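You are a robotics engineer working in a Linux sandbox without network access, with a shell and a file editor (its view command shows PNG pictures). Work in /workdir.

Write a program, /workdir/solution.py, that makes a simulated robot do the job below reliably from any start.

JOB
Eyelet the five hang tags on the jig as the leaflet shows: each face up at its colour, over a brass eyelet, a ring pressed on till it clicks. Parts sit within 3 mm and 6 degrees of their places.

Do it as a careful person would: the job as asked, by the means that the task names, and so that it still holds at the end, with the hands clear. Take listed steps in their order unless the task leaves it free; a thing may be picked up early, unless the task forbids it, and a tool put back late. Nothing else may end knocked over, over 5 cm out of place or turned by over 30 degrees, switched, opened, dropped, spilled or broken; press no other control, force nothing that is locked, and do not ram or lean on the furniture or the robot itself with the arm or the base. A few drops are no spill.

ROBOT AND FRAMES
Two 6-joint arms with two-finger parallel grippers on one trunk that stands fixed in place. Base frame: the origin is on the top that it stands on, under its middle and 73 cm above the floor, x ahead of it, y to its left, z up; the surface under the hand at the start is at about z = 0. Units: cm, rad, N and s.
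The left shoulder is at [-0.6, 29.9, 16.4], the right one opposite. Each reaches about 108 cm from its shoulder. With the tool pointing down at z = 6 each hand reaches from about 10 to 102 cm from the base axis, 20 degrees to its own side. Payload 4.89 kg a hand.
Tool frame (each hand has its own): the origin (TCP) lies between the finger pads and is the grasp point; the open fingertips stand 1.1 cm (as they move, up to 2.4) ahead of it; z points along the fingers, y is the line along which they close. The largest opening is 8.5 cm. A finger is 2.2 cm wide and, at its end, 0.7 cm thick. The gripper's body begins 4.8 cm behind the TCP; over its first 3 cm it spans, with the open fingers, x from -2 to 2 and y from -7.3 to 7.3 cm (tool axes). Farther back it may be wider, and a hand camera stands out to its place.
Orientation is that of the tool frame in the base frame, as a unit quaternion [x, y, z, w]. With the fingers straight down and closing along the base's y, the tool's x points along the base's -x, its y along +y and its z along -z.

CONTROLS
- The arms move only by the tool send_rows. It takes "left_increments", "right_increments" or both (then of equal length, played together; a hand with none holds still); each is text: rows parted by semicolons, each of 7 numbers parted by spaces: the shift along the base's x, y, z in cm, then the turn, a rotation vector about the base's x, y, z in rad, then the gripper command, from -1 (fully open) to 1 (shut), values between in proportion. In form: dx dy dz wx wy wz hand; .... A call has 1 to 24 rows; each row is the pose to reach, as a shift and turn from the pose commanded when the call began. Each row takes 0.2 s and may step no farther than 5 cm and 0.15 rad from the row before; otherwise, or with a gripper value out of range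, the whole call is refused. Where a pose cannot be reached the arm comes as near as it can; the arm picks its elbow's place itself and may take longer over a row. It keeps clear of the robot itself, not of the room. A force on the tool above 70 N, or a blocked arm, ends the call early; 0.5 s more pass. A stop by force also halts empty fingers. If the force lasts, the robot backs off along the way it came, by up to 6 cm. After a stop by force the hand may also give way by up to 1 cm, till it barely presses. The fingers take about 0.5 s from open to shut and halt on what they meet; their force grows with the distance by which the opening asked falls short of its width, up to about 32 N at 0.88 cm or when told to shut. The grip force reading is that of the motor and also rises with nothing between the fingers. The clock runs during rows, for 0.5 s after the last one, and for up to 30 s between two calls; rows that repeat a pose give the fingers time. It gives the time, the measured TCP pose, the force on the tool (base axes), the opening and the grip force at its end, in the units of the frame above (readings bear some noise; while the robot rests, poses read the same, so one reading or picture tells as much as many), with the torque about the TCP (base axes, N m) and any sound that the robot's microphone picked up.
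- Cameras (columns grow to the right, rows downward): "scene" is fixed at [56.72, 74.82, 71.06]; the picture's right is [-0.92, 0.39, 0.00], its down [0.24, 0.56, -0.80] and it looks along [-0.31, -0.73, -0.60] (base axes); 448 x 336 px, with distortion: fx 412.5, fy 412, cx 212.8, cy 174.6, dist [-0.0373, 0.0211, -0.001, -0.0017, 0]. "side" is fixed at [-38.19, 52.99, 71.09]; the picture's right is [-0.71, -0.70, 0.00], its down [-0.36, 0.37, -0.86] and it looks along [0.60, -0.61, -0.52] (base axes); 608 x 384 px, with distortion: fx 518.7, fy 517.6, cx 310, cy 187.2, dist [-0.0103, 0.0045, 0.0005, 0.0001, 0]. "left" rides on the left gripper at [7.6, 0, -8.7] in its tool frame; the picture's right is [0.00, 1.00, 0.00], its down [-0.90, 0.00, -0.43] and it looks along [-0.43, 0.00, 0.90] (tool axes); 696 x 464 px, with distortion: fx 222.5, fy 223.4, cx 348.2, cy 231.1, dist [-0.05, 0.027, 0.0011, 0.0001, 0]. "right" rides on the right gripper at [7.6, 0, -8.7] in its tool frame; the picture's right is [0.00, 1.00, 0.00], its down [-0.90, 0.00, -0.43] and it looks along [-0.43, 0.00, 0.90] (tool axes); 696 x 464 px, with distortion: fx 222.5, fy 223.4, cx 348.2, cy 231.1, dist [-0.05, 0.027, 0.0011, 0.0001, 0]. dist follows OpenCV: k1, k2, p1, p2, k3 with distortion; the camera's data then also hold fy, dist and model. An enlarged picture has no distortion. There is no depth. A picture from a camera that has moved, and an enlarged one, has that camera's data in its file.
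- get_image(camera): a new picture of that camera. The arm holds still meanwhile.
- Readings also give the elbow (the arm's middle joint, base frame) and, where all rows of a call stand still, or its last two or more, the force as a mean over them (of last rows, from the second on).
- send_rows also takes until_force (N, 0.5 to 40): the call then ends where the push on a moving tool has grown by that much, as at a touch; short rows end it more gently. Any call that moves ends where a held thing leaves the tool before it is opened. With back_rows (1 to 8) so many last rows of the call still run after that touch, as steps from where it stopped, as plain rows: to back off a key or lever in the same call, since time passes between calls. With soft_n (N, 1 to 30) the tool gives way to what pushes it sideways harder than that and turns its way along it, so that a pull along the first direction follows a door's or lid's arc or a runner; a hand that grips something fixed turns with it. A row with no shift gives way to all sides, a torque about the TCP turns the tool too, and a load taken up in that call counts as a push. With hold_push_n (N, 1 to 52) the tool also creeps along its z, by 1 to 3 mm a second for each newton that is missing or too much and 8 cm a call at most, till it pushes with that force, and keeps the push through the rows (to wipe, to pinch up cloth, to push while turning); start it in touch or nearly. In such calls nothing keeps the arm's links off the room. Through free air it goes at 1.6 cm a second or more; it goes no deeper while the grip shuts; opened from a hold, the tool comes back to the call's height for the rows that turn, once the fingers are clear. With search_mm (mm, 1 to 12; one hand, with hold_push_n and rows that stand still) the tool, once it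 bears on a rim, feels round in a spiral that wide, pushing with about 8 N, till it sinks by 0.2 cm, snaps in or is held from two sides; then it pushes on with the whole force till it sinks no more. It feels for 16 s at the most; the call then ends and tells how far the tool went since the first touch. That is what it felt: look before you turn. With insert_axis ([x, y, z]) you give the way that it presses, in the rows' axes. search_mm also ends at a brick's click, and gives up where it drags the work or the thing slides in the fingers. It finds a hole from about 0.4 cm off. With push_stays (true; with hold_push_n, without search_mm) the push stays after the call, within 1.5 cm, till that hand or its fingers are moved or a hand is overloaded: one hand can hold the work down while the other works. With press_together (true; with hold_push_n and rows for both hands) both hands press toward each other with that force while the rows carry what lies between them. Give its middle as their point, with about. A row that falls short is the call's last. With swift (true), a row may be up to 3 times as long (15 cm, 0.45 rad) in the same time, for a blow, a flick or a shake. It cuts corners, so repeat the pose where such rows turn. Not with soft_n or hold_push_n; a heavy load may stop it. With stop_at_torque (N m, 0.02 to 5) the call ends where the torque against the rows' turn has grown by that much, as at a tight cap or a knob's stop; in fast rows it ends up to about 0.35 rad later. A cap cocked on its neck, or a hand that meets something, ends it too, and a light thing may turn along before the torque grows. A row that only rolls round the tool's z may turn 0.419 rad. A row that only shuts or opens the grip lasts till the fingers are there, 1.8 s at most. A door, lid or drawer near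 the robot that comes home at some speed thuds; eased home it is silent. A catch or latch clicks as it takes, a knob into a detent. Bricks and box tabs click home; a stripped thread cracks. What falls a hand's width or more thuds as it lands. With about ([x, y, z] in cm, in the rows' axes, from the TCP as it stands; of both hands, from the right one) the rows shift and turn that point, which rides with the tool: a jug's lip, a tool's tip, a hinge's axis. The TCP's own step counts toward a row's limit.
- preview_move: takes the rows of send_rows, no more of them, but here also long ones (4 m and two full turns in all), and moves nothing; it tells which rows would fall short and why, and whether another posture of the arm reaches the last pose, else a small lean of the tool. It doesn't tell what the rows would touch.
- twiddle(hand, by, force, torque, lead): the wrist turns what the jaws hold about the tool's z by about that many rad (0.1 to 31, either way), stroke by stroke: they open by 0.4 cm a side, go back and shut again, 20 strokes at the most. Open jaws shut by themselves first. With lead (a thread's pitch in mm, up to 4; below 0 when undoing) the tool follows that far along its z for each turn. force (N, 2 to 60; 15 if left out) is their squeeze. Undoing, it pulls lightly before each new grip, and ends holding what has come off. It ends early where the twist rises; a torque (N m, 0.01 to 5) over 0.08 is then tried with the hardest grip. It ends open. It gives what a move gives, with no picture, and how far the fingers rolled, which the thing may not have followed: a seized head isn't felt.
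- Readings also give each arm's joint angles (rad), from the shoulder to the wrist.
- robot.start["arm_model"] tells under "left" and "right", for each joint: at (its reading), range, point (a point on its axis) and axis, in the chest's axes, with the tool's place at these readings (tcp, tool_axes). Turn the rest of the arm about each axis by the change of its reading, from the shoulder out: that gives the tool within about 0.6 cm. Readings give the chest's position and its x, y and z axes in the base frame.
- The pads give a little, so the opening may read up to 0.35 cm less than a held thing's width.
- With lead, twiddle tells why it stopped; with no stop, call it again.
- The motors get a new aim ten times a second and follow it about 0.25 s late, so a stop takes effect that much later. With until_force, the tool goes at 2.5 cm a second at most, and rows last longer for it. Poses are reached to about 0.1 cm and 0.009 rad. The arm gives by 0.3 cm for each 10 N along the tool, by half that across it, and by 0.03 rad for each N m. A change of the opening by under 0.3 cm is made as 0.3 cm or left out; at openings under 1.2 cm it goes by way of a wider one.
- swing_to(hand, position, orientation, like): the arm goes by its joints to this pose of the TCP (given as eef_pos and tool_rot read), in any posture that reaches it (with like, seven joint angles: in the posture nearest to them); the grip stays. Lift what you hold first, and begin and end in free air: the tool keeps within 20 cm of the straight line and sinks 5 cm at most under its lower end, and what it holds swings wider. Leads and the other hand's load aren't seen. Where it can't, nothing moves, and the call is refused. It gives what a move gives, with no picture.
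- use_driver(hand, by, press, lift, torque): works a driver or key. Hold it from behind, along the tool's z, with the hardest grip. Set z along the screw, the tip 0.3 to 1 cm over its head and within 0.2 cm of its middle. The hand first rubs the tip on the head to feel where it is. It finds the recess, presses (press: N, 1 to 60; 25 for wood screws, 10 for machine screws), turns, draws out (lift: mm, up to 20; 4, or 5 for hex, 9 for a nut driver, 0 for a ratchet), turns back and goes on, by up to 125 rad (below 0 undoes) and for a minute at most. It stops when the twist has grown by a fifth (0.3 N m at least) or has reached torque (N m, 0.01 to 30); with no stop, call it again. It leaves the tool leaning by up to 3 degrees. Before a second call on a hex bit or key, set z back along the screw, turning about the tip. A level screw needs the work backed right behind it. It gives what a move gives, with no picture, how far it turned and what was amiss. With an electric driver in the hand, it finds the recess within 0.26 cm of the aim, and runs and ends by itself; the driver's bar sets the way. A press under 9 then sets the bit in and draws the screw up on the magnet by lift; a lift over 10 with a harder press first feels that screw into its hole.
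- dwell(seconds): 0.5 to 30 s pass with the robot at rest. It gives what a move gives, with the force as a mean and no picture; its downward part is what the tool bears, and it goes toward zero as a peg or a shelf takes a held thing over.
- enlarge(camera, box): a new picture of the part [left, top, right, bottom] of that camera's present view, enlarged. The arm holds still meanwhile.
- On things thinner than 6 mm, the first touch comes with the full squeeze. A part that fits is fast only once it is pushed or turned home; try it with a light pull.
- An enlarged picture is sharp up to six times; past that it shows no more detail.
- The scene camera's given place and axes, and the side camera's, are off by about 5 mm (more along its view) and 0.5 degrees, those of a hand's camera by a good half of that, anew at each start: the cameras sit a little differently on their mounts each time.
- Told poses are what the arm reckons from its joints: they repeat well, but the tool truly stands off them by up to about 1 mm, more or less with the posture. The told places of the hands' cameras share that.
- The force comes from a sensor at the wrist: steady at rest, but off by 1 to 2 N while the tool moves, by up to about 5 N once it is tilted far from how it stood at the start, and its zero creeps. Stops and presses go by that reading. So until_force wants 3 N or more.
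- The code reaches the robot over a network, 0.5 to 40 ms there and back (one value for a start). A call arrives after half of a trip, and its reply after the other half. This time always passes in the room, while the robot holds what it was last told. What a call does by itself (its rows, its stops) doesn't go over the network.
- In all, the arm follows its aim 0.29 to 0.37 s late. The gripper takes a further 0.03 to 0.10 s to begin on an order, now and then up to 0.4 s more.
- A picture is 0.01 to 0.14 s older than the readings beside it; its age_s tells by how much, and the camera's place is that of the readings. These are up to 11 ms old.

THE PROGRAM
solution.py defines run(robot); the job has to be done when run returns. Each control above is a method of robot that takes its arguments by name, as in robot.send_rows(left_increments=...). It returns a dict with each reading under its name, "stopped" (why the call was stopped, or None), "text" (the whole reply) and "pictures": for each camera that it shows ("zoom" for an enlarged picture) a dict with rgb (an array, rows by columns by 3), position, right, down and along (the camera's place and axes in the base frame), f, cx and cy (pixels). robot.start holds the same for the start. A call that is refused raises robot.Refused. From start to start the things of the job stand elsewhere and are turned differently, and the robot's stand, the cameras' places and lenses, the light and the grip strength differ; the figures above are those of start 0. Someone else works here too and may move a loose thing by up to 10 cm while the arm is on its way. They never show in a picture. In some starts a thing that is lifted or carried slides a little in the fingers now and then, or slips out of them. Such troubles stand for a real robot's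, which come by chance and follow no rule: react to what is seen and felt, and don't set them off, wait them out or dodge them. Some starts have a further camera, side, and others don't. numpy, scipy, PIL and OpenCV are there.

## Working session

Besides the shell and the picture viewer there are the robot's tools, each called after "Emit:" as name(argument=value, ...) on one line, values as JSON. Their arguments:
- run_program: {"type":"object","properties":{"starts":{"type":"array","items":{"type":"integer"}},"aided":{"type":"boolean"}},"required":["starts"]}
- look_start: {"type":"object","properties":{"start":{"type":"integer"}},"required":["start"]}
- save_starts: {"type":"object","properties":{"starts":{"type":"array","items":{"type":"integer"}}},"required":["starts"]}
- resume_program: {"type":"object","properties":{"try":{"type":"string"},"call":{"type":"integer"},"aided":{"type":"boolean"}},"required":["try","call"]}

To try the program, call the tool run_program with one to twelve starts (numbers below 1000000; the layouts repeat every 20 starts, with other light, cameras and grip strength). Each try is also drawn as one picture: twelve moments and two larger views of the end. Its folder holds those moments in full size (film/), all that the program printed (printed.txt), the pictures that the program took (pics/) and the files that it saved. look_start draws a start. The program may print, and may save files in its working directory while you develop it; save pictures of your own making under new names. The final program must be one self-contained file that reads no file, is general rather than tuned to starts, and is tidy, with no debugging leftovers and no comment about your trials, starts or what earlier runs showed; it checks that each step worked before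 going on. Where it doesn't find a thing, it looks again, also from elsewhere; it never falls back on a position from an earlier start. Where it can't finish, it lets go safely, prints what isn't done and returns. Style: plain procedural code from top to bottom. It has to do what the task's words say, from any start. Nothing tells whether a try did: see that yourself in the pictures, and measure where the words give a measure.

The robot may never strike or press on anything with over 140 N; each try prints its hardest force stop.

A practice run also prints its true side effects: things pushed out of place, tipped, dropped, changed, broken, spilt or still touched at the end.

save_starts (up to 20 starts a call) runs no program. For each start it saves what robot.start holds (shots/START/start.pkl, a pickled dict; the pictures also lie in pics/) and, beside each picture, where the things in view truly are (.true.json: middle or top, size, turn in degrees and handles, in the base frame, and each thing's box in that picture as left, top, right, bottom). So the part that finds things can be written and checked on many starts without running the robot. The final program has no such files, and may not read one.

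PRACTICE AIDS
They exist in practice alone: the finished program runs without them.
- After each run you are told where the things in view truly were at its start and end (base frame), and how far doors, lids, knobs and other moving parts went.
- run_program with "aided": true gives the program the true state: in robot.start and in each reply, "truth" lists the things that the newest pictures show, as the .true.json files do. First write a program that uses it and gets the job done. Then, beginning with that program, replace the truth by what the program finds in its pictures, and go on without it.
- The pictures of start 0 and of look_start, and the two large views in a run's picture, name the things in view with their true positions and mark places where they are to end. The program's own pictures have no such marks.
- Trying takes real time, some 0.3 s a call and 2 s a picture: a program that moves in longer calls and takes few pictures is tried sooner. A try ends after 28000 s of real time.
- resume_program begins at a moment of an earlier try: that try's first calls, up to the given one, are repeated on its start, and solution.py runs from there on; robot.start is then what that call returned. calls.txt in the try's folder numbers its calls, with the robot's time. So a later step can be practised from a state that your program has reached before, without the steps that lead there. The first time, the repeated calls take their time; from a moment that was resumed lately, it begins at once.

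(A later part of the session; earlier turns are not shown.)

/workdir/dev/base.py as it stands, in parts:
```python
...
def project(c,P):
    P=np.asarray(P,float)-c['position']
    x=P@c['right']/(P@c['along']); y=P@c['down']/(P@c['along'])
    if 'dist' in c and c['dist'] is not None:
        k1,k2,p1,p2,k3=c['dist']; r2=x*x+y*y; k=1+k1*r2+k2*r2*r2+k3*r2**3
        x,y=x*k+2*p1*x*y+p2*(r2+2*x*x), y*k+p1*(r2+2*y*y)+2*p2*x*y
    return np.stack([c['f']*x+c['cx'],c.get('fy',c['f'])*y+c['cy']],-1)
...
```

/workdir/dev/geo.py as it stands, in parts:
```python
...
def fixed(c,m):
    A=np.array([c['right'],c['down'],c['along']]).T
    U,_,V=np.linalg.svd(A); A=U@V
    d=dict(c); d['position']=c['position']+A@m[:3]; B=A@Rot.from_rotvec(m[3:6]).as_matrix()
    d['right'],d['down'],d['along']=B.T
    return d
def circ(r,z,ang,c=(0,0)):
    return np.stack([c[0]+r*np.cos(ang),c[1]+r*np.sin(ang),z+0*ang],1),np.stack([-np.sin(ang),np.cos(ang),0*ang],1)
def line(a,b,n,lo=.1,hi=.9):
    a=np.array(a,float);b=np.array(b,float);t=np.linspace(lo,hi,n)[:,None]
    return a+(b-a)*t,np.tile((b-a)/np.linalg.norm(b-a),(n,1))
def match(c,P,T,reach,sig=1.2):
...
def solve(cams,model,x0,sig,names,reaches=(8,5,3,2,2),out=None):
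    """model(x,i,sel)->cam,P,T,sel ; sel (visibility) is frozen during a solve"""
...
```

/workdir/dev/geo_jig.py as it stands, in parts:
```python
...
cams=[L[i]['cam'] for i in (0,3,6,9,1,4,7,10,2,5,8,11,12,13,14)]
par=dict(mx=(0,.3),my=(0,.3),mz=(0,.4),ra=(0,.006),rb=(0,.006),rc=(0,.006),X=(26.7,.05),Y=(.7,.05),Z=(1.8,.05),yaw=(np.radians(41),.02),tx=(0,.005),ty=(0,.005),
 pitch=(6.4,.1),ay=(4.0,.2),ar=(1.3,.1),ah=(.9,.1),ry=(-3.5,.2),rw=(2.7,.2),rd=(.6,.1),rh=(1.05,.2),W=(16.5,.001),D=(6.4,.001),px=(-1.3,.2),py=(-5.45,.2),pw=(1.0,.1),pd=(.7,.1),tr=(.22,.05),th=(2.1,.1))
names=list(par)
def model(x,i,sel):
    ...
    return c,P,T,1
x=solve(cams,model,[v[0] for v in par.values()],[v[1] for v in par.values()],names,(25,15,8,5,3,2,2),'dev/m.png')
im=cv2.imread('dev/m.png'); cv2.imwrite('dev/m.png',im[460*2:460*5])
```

View /workdir/dev/m.png

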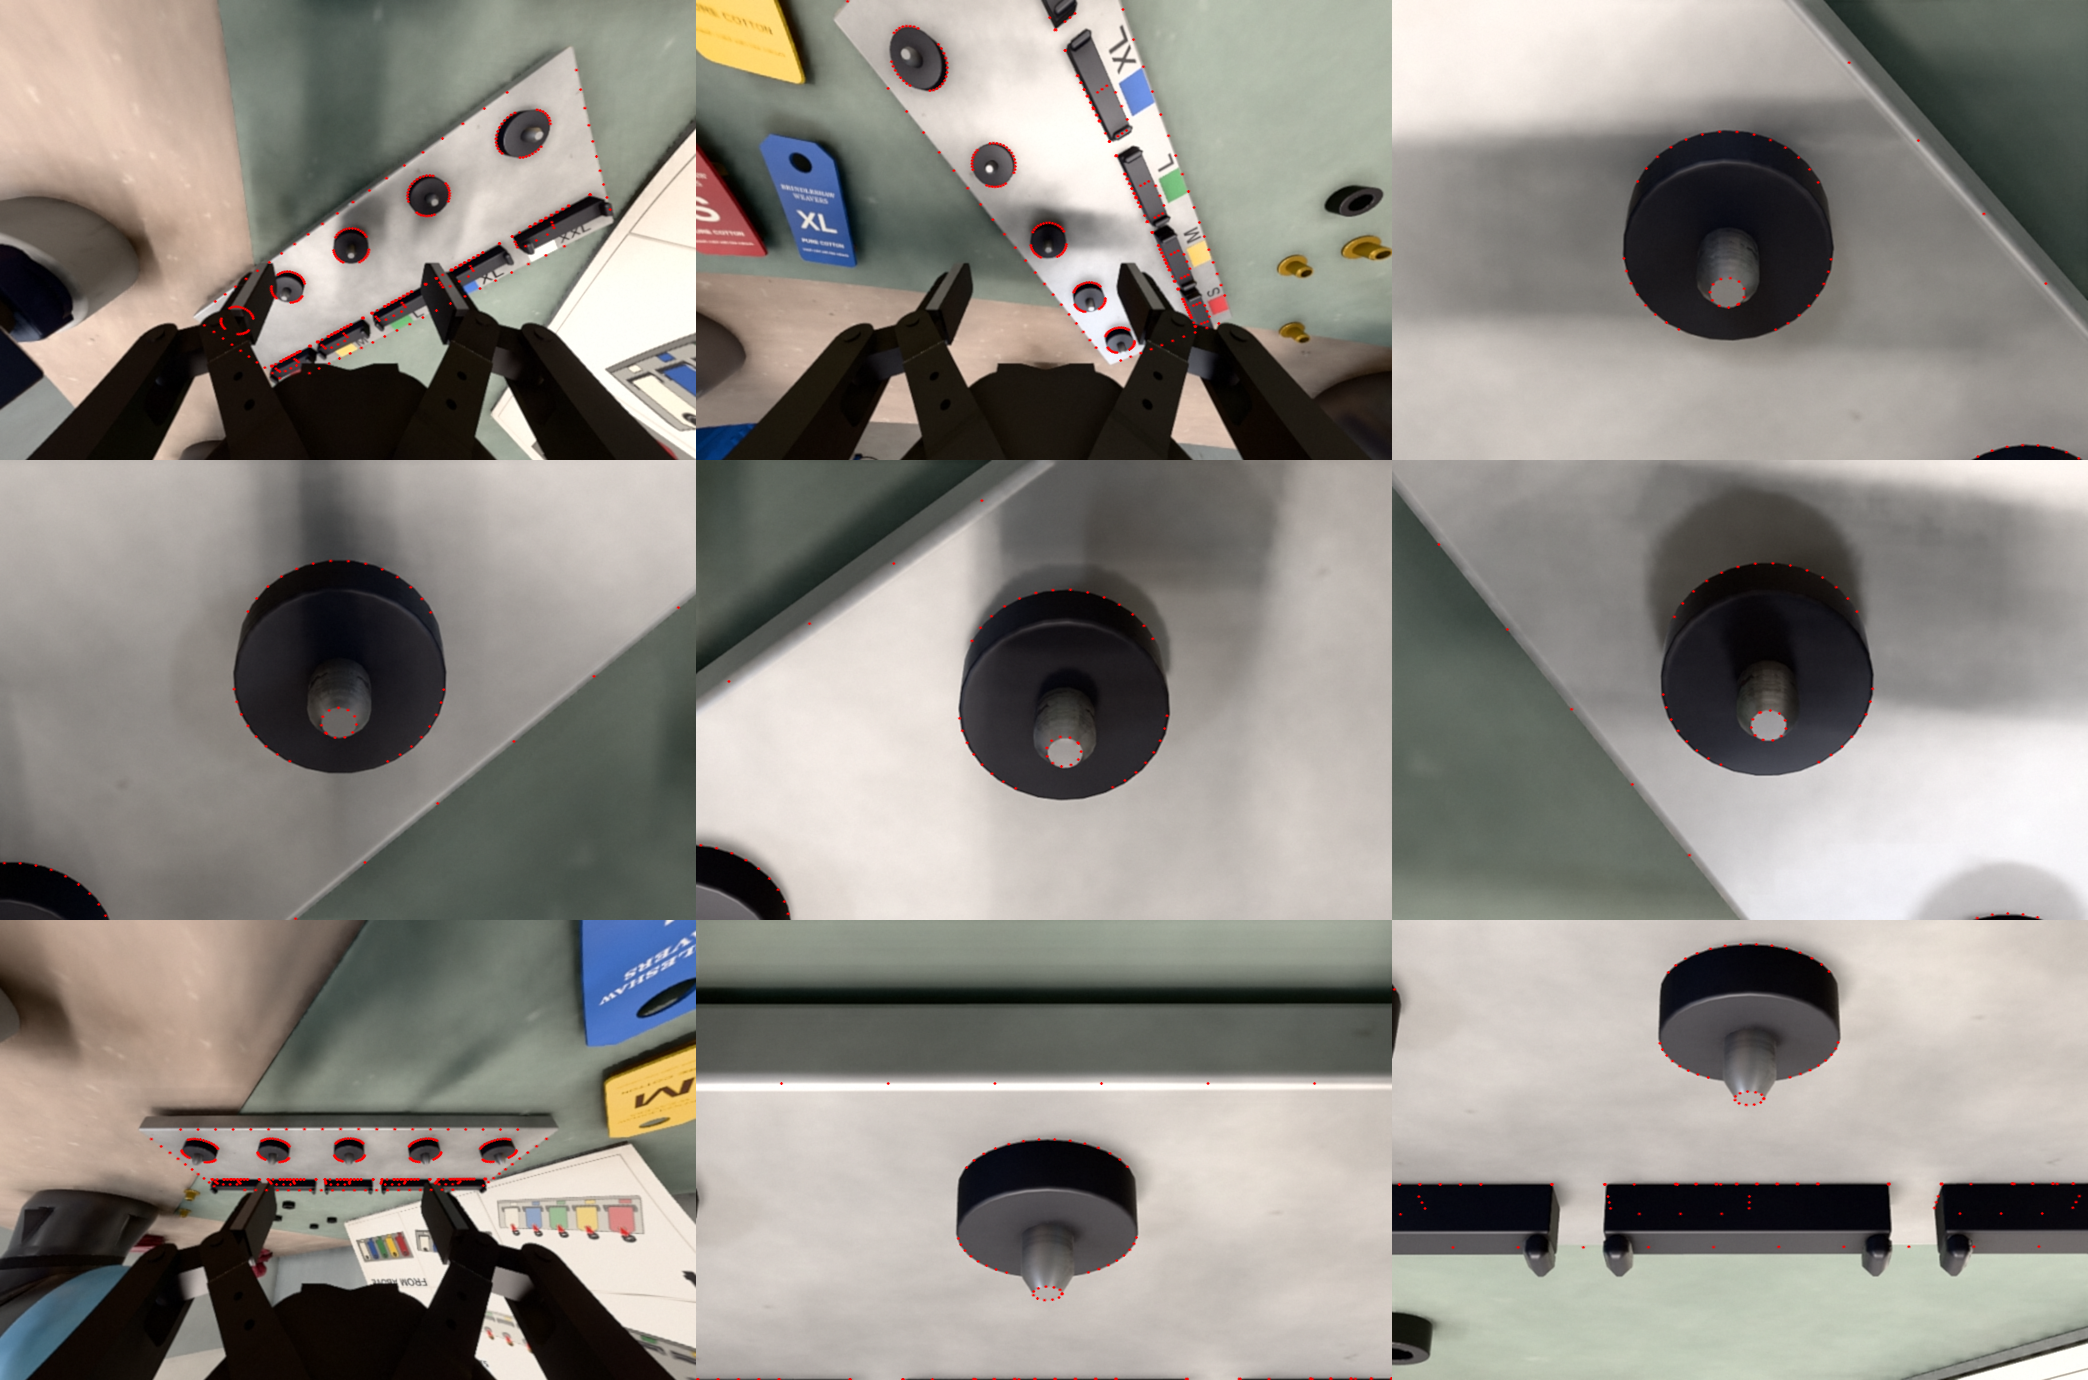

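```bash
cd /workdir; export OMP_NUM_THREADS=1 OPENBLAS_NUM_THREADS=1; python3 - <<'E'
s=open('dev/geo_jig.py').read()
s=s.replace("mx=(0,.3),my=(0,.3),mz=(0,.4),ra=(0,.006),rb=(0,.006),rc=(0,.006),X=(26.7,.05),Y=(.7,.05),Z=(1.8,.05)","mx=(-.1,.3),my=(0.05,.3),mz=(-.66,.4),ra=(-.0065,.006),rb=(.0045,.006),rc=(0,.006),X=(26.66,.05),Y=(.75,.05),Z=(2.2,.05)")
s=s.replace("ay=(4.0,.2),ar=(1.3,.1),ah=(.9,.1),ry=(-3.5,.2),rw=(2.7,.2),rd=(.6,.1),rh=(1.05,.2),W=(16.5,.001),D=(6.4,.001),px=(-1.3,.2),py=(-5.45,.2),pw=(1.0,.1),pd=(.7,.1),tr=(.22,.05),th=(2.1,.1)","ay=(3.75,.2),ar=(1.3,.1),ah=(.8,.1),ry=(-3.65,.2),rw=(2.7,.2),rd=(.6,.1),rh=(.92,.2),W=(16.5,.001),D=(6.4,.001),px=(-1.3,.2),py=(-5.45,.2),pw=(1.0,.1),pd=(.7,.1),tr=(.2,.05),th=(1.7,.1)")
s=s.replace("(25,15,8,5,3,2,2)","(4,4,3,3,2,2)")
s+='''
# per-view shift that remains
for i in range(len(cams)):
    c,P,T,_=model(x,i,None); q,n,ok=match(c,P,T,3)
    r=least_squares(lambda d:((project(c,P+d)-q)*n).sum(1)[ok],np.zeros(3),loss='cauchy',f_scale=.5)
    print(i,np.round(r.x,3),np.round(np.median(abs(r.fun)),2))
for f,h in (('004','left'),('006','right')):
  for l in pickle.load(open(f'runs/{f}_start0/log.pkl','rb'))[:14]:
    c=l['cam']; d=l['read']; A=np.array([c['right'],c['down'],c['along']]).T
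    M=np.array([[0,1,0],[-.9027,0,-.4302],[-.4302,0,.9027]]).T
    R=A@M.T
    print(h,np.round(c['position']-R@[7.63,0,-8.69]-d[h+'_eef_pos'],3),np.round((Rot.from_matrix(R)*Rot.from_quat(d[h+'_tool_rot']).inv()).as_rotvec(),4),d[h+'_joint angles'])
'''
open('dev/geo_jig.py','w').write(s)
E
python3 dev/geo_jig.py | tail -n +6
```

```text
median 0.29255963879126384 3404
{'mx': -0.0992, 'my': 0.0587, 'mz': -0.6862, 'ra': -0.0069, 'rb': 0.0044, 'rc': -0.0005, 'X': 26.6621, 'Y': 0.7734, 'Z': 2.2236, 'yaw': 0.7139, 'tx': -0.0063, 'ty': -0.0017, 'pitch': 6.3855, 'ay': 3.7414, 'ar': 1.2727, 'ah': 0.7827, 'ry': -3.6368, 'rw': 2.681, 'rd': 0.5802, 'rh': 0.963, 'W': 16.3113, 'D': 6.2828, 'px': -1.1918, 'py': -5.5499, 'pw': 1.0011, 'pd': 0.733, 'tr': 0.2013, 'th': 1.7211}
0 [ 0.005 -0.019 -0.04 ] 0.23
1 [ 0.034 -0.019  0.01 ] 0.23
2 [ 0.007  0.009 -0.023] 0.19
3 [-0.004  0.01  -0.021] 0.23
4 [-0.005 -0.016 -0.038] 0.27
5 [ 0.002 -0.014 -0.021] 0.26
6 [-0.013  0.007  0.021] 0.29
7 [-0.     0.009 -0.023] 0.2
8 [-0.042  0.008  0.075] 0.22
9 [-0.011 -0.007  0.014] 0.52
10 [0.013 0.035 0.1  ] 0.29
11 [0.046 0.008 0.102] 0.4
12 [-0.019 -0.032 -0.022] 0.41
13 [-0.036  0.043  0.034] 0.28
14 [-0.007  0.029  0.015] 0.21
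left [-0.015  0.022 -0.047] [-0.0002  0.0003  0.0012] [0.812, -0.007, 0.0, 2.075, 2.07, 1.571, 0.812]
left [-0.009  0.06  -0.05 ] [ 0.0014 -0.0013 -0.0006] [0.808, 0.038, 0.0, 2.293, 2.334, 1.571, 0.806]
left [-0.01   0.062 -0.06 ] [ 0.0014 -0.0012 -0.0005] [0.808, 0.038, 0.0, 2.293, 2.334, 1.571, 0.806]
left [ 0.007  0.069 -0.08 ] [ 0.001  -0.0015  0.0001] [0.813, -0.007, 0.0, 2.075, 2.072, 1.574, 2.311]
left [ 0.     0.027 -0.052] [ 0.0009 -0.0013  0.0008] [0.81, 0.04, 0.0, 2.293, 2.335, 1.574, 2.307]
left [ 0.     0.027 -0.052] [ 0.0009 -0.0013  0.0008] [0.81, 0.04, 0.0, 2.293, 2.335, 1.574, 2.307]
left [ 0.015  0.051 -0.058] [ 0.0013 -0.0001 -0.0002] [0.81, -0.007, 0.0, 2.075, 2.068, 1.567, -0.695]
left [ 0.016  0.032 -0.027] [ 0.0013 -0.0004 -0.0005] [0.805, 0.038, 0.0, 2.295, 2.335, 1.567, -0.7]
left [ 0.016  0.032 -0.028] [ 0.0013 -0.0004 -0.0005] [0.805, 0.038, 0.0, 2.295, 2.335, 1.567, -0.7]
left [-0.029  0.047 -0.065] [ 0.0007 -0.0001  0.    ] [0.81, -0.007, 0.0, 2.073, 2.066, 1.567, -2.19]
left [ 0.001  0.04  -0.053] [ 0.0007  0.0001 -0.0011] [0.806, 0.04, 0.0, 2.293, 2.332, 1.567, -2.194]
left [ 0.001  0.04  -0.053] [ 0.0007  0.0001 -0.0011] [0.806, 0.04, 0.0, 2.293, 2.332, 1.567, -2.194]
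left [-0.024  0.029 -0.064] [ 0.0011 -0.0016 -0.0008] [0.771, -0.08, 0.0, 2.77, 3.274, 1.524, -0.073]
left [-0.024  0.028 -0.063] [ 0.001  -0.0016 -0.0009] [0.771, -0.08, 0.0, 2.77, 3.274, 1.524, -0.073]
right [-0.012  0.022  0.078] [ 0.0006 -0.001  -0.0004] [-0.15, -0.258, 0.0, 2.635, 2.377, 1.571, -0.15]
right [0.002 0.02  0.061] [-0.0001 -0.0002 -0.    ] [0.019, -0.033, 0.0, 2.463, 2.429, 1.571, 0.019]
right [0.026 0.01  0.065] [0.0007 0.0001 0.0013] [0.023, -0.25, 0.0, 2.63, 2.382, 1.571, 0.023]
right [0.024 0.009 0.063] [0.0006 0.0003 0.0012] [0.023, -0.25, 0.0, 2.63, 2.382, 1.571, 0.023]
right [-0.002  0.011  0.031] [ 0.0013 -0.0016 -0.0009] [0.023, -0.244, 0.0, 2.627, 2.381, 1.569, -1.545]
right [-0.01   0.011  0.031] [ 0.0013 -0.0016 -0.0011] [0.023, -0.244, 0.0, 2.627, 2.381, 1.569, -1.545]
right [ 0.003 -0.004  0.023] [ 0.0013 -0.0002  0.0004] [0.026, -0.241, 0.0, 2.627, 2.382, 1.574, -2.969]
right [ 0.003 -0.012  0.023] [ 0.0013 -0.0002  0.0003] [0.026, -0.241, 0.0, 2.627, 2.382, 1.574, -2.969]
right [ 0.032 -0.004  0.06 ] [-0.0009 -0.0006  0.0014] [-0.066, -0.117, 0.0, 2.403, 1.95, 1.557, -3.056]
right [ 0.032 -0.004  0.06 ] [-0.0009 -0.0006  0.0015] [-0.066, -0.117, 0.0, 2.403, 1.95, 1.557, -3.056]
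right [ 0.032 -0.004  0.06 ] [-0.0009 -0.0006  0.0015] [-0.066, -0.117, 0.0, 2.403, 1.95, 1.557, -3.056]
right [ 0.032 -0.004  0.06 ] [-0.0009 -0.0006  0.0015] [-0.066, -0.117, 0.0, 2.403, 1.95, 1.557, -3.056]
right [ 0.032 -0.004  0.06 ] [-0.0009 -0.0006  0.0015] [-0.066, -0.117, 0.0, 2.403, 1.95, 1.557, -3.056]
right [0.015 0.007 0.071] [ 0.0017 -0.      0.0003] [0.836, 0.113, 0.0, 2.129, 2.244, 1.574, 0.834]
```

```bash
cd /workdir; export OMP_NUM_THREADS=1 OPENBLAS_NUM_THREADS=1; cat > dev/geo_parts.py <<'E'
import sys; sys.path.insert(0,'dev')
from geo import *
L=pickle.load(open('runs/006_start0/log.pkl','rb'))
idx=[0,3,5,7,8,1,2,4,6,9]; cams=[L[i]['cam'] for i in idx]
par=dict(mx=(0,.3),my=(0,.3),mz=(0,.5),ra=(0,.006),rb=(0,.006),rc=(0,.006),EX=(26.6,.05),EY=(-32.7,.05),GX=(32.3,.05),GY=(-28,.05),Z=(.6,.02),
 fr=(1.09,.05),fh=(.13,.05),br=(.58,.05),bh=(1.05,.1),tr=(.5,.05),th=(1.2,.03),ir=(.39,.05),gr=(1.09,.05),gh=(.9,.03),gi=(.62,.05))
names=list(par)
stage=0
def model(x,i,sel):
    p=dict(zip(names,x)); c=fixed(cams[i],x[:6]); out=[]
    t=np.array([p['EX'],p['EY'],p['Z']]) if i<5 else np.array([p['GX'],p['GY'],p['Z']])
    e=c['position']-t; a=np.arctan2(e[1],e[0]); top=i in(0,5); full=np.linspace(0,6.2,36)
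    near=a+np.linspace(-1.2,1.2,20); far=a+np.pi+np.r_[np.linspace(-1.5,-.8,10),np.linspace(.8,1.5,10)]
    if i<5:
        out+=[circ(p['fr'],0.02,near),circ(p['fr'],p['fh'],far)] if not top else [circ(p['fr'],p['fh']/2,full)]
        if stage:
            out.append(circ(p['ir'],p['th'],full))
            if top: out+=[circ(p['br'],p['bh'],full),circ(p['tr'],p['th'],full)]
            else:
                out+=[circ(p['tr'],p['th'],near),circ(p['br'],p['bh'],near),circ(p['br'],p['fh'],near)]
                for s in(-1,1):
                    u=np.array([np.cos(a+s*1.5),np.sin(a+s*1.5),0])*p['br']; out.append(line(u+[0,0,.2],u+[0,0,1.0],6))
    else:
        out+=[circ(p['gr'],0.02,near),circ(p['gr'],p['gh']-.02,near+np.pi)] if not top else [circ(p['gr'],p['gh']-.02,full)]
        if stage: out.append(circ(p['gi'],p['gh'],full))
    return c,np.vstack([o[0] for o in out])+t,np.vstack([o[1] for o in out]),1
x0=[v[0] for v in par.values()]; sg=np.array([v[1] for v in par.values()])
s1=sg.copy(); s1[11:]=1e-4
x=solve(cams,model,x0,s1,names,(50,30,20,10,6))
stage=1
x=solve(cams,model,x,sg,names,(5,4,3,2,2),'dev/m.png')
im=cv2.imread('dev/m.png'); t=[im[460*(i//3)+70:460*(i//3)+390,696*(i%3)+188:696*(i%3)+508] for i in range(10)]
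cv2.imwrite('dev/m.png',np.vstack([np.hstack(t[:5]),np.hstack(t[5:])]))
L=pickle.load(open('runs/004_start0/log.pkl','rb'))
m=np.array([-.099,.059,-.686,-.0069,.0044,-.0005]); out=[]
for i in (20,21):
    c=fixed(L[i]['cam'],m)
    a=np.radians(3); ex=np.array([np.cos(a),np.sin(a),0]); ey=np.array([-np.sin(a),np.cos(a),0])
    X,Y=np.meshgrid(np.arange(-6,6,.01),np.arange(2.5,-2.5,-.01))
    uv=project(c,np.array([23.8,28.2,1.7])+X[...,None]*ex+Y[...,None]*ey).astype(np.float32)
    im=cv2.remap(c['rgb'],uv[...,0],uv[...,1],cv2.INTER_CUBIC)[:,:,::-1].copy()
    for x in range(12): cv2.line(im,(x*100,0),(x*100,500),(255,128,0),1)
    for y in range(5): cv2.line(im,(0,50+y*100),(1200,50+y*100),(255,128,0),1)
    out.append(im)
cv2.imwrite('dev/m2.png',np.vstack(out))
E
python3 dev/geo_parts.py
```

```text
median 1.0202271970618981 373
{'mx': -0.0856, 'my': 0.1376, 'mz': 0.2648, 'ra': 0.0053, 'rb': -0.011, 'rc': -0.002, 'EX': 26.5723, 'EY': -32.7001, 'GX': 32.3089, 'GY': -28.0171, 'Z': 0.543, 'fr': 1.0795, 'fh': 0.13, 'br': 0.58, 'bh': 1.05, 'tr': 0.5, 'th': 1.2, 'ir': 0.39, 'gr': 1.0897, 'gh': 0.9, 'gi': 0.62}
median 0.30214394257286237 1025
{'mx': -0.1559, 'my': 0.0037, 'mz': 0.2896, 'ra': -0.0048, 'rb': -0.0058, 'rc': 0.0057, 'EX': 26.598, 'EY': -32.6713, 'GX': 32.3169, 'GY': -28.0121, 'Z': 0.5499, 'fr': 1.0712, 'fh': 0.2306, 'br': 0.5936, 'bh': 1.1192, 'tr': 0.5077, 'th': 1.2411, 'ir': 0.4088, 'gr': 1.0776, 'gh': 0.9206, 'gi': 0.647}
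```

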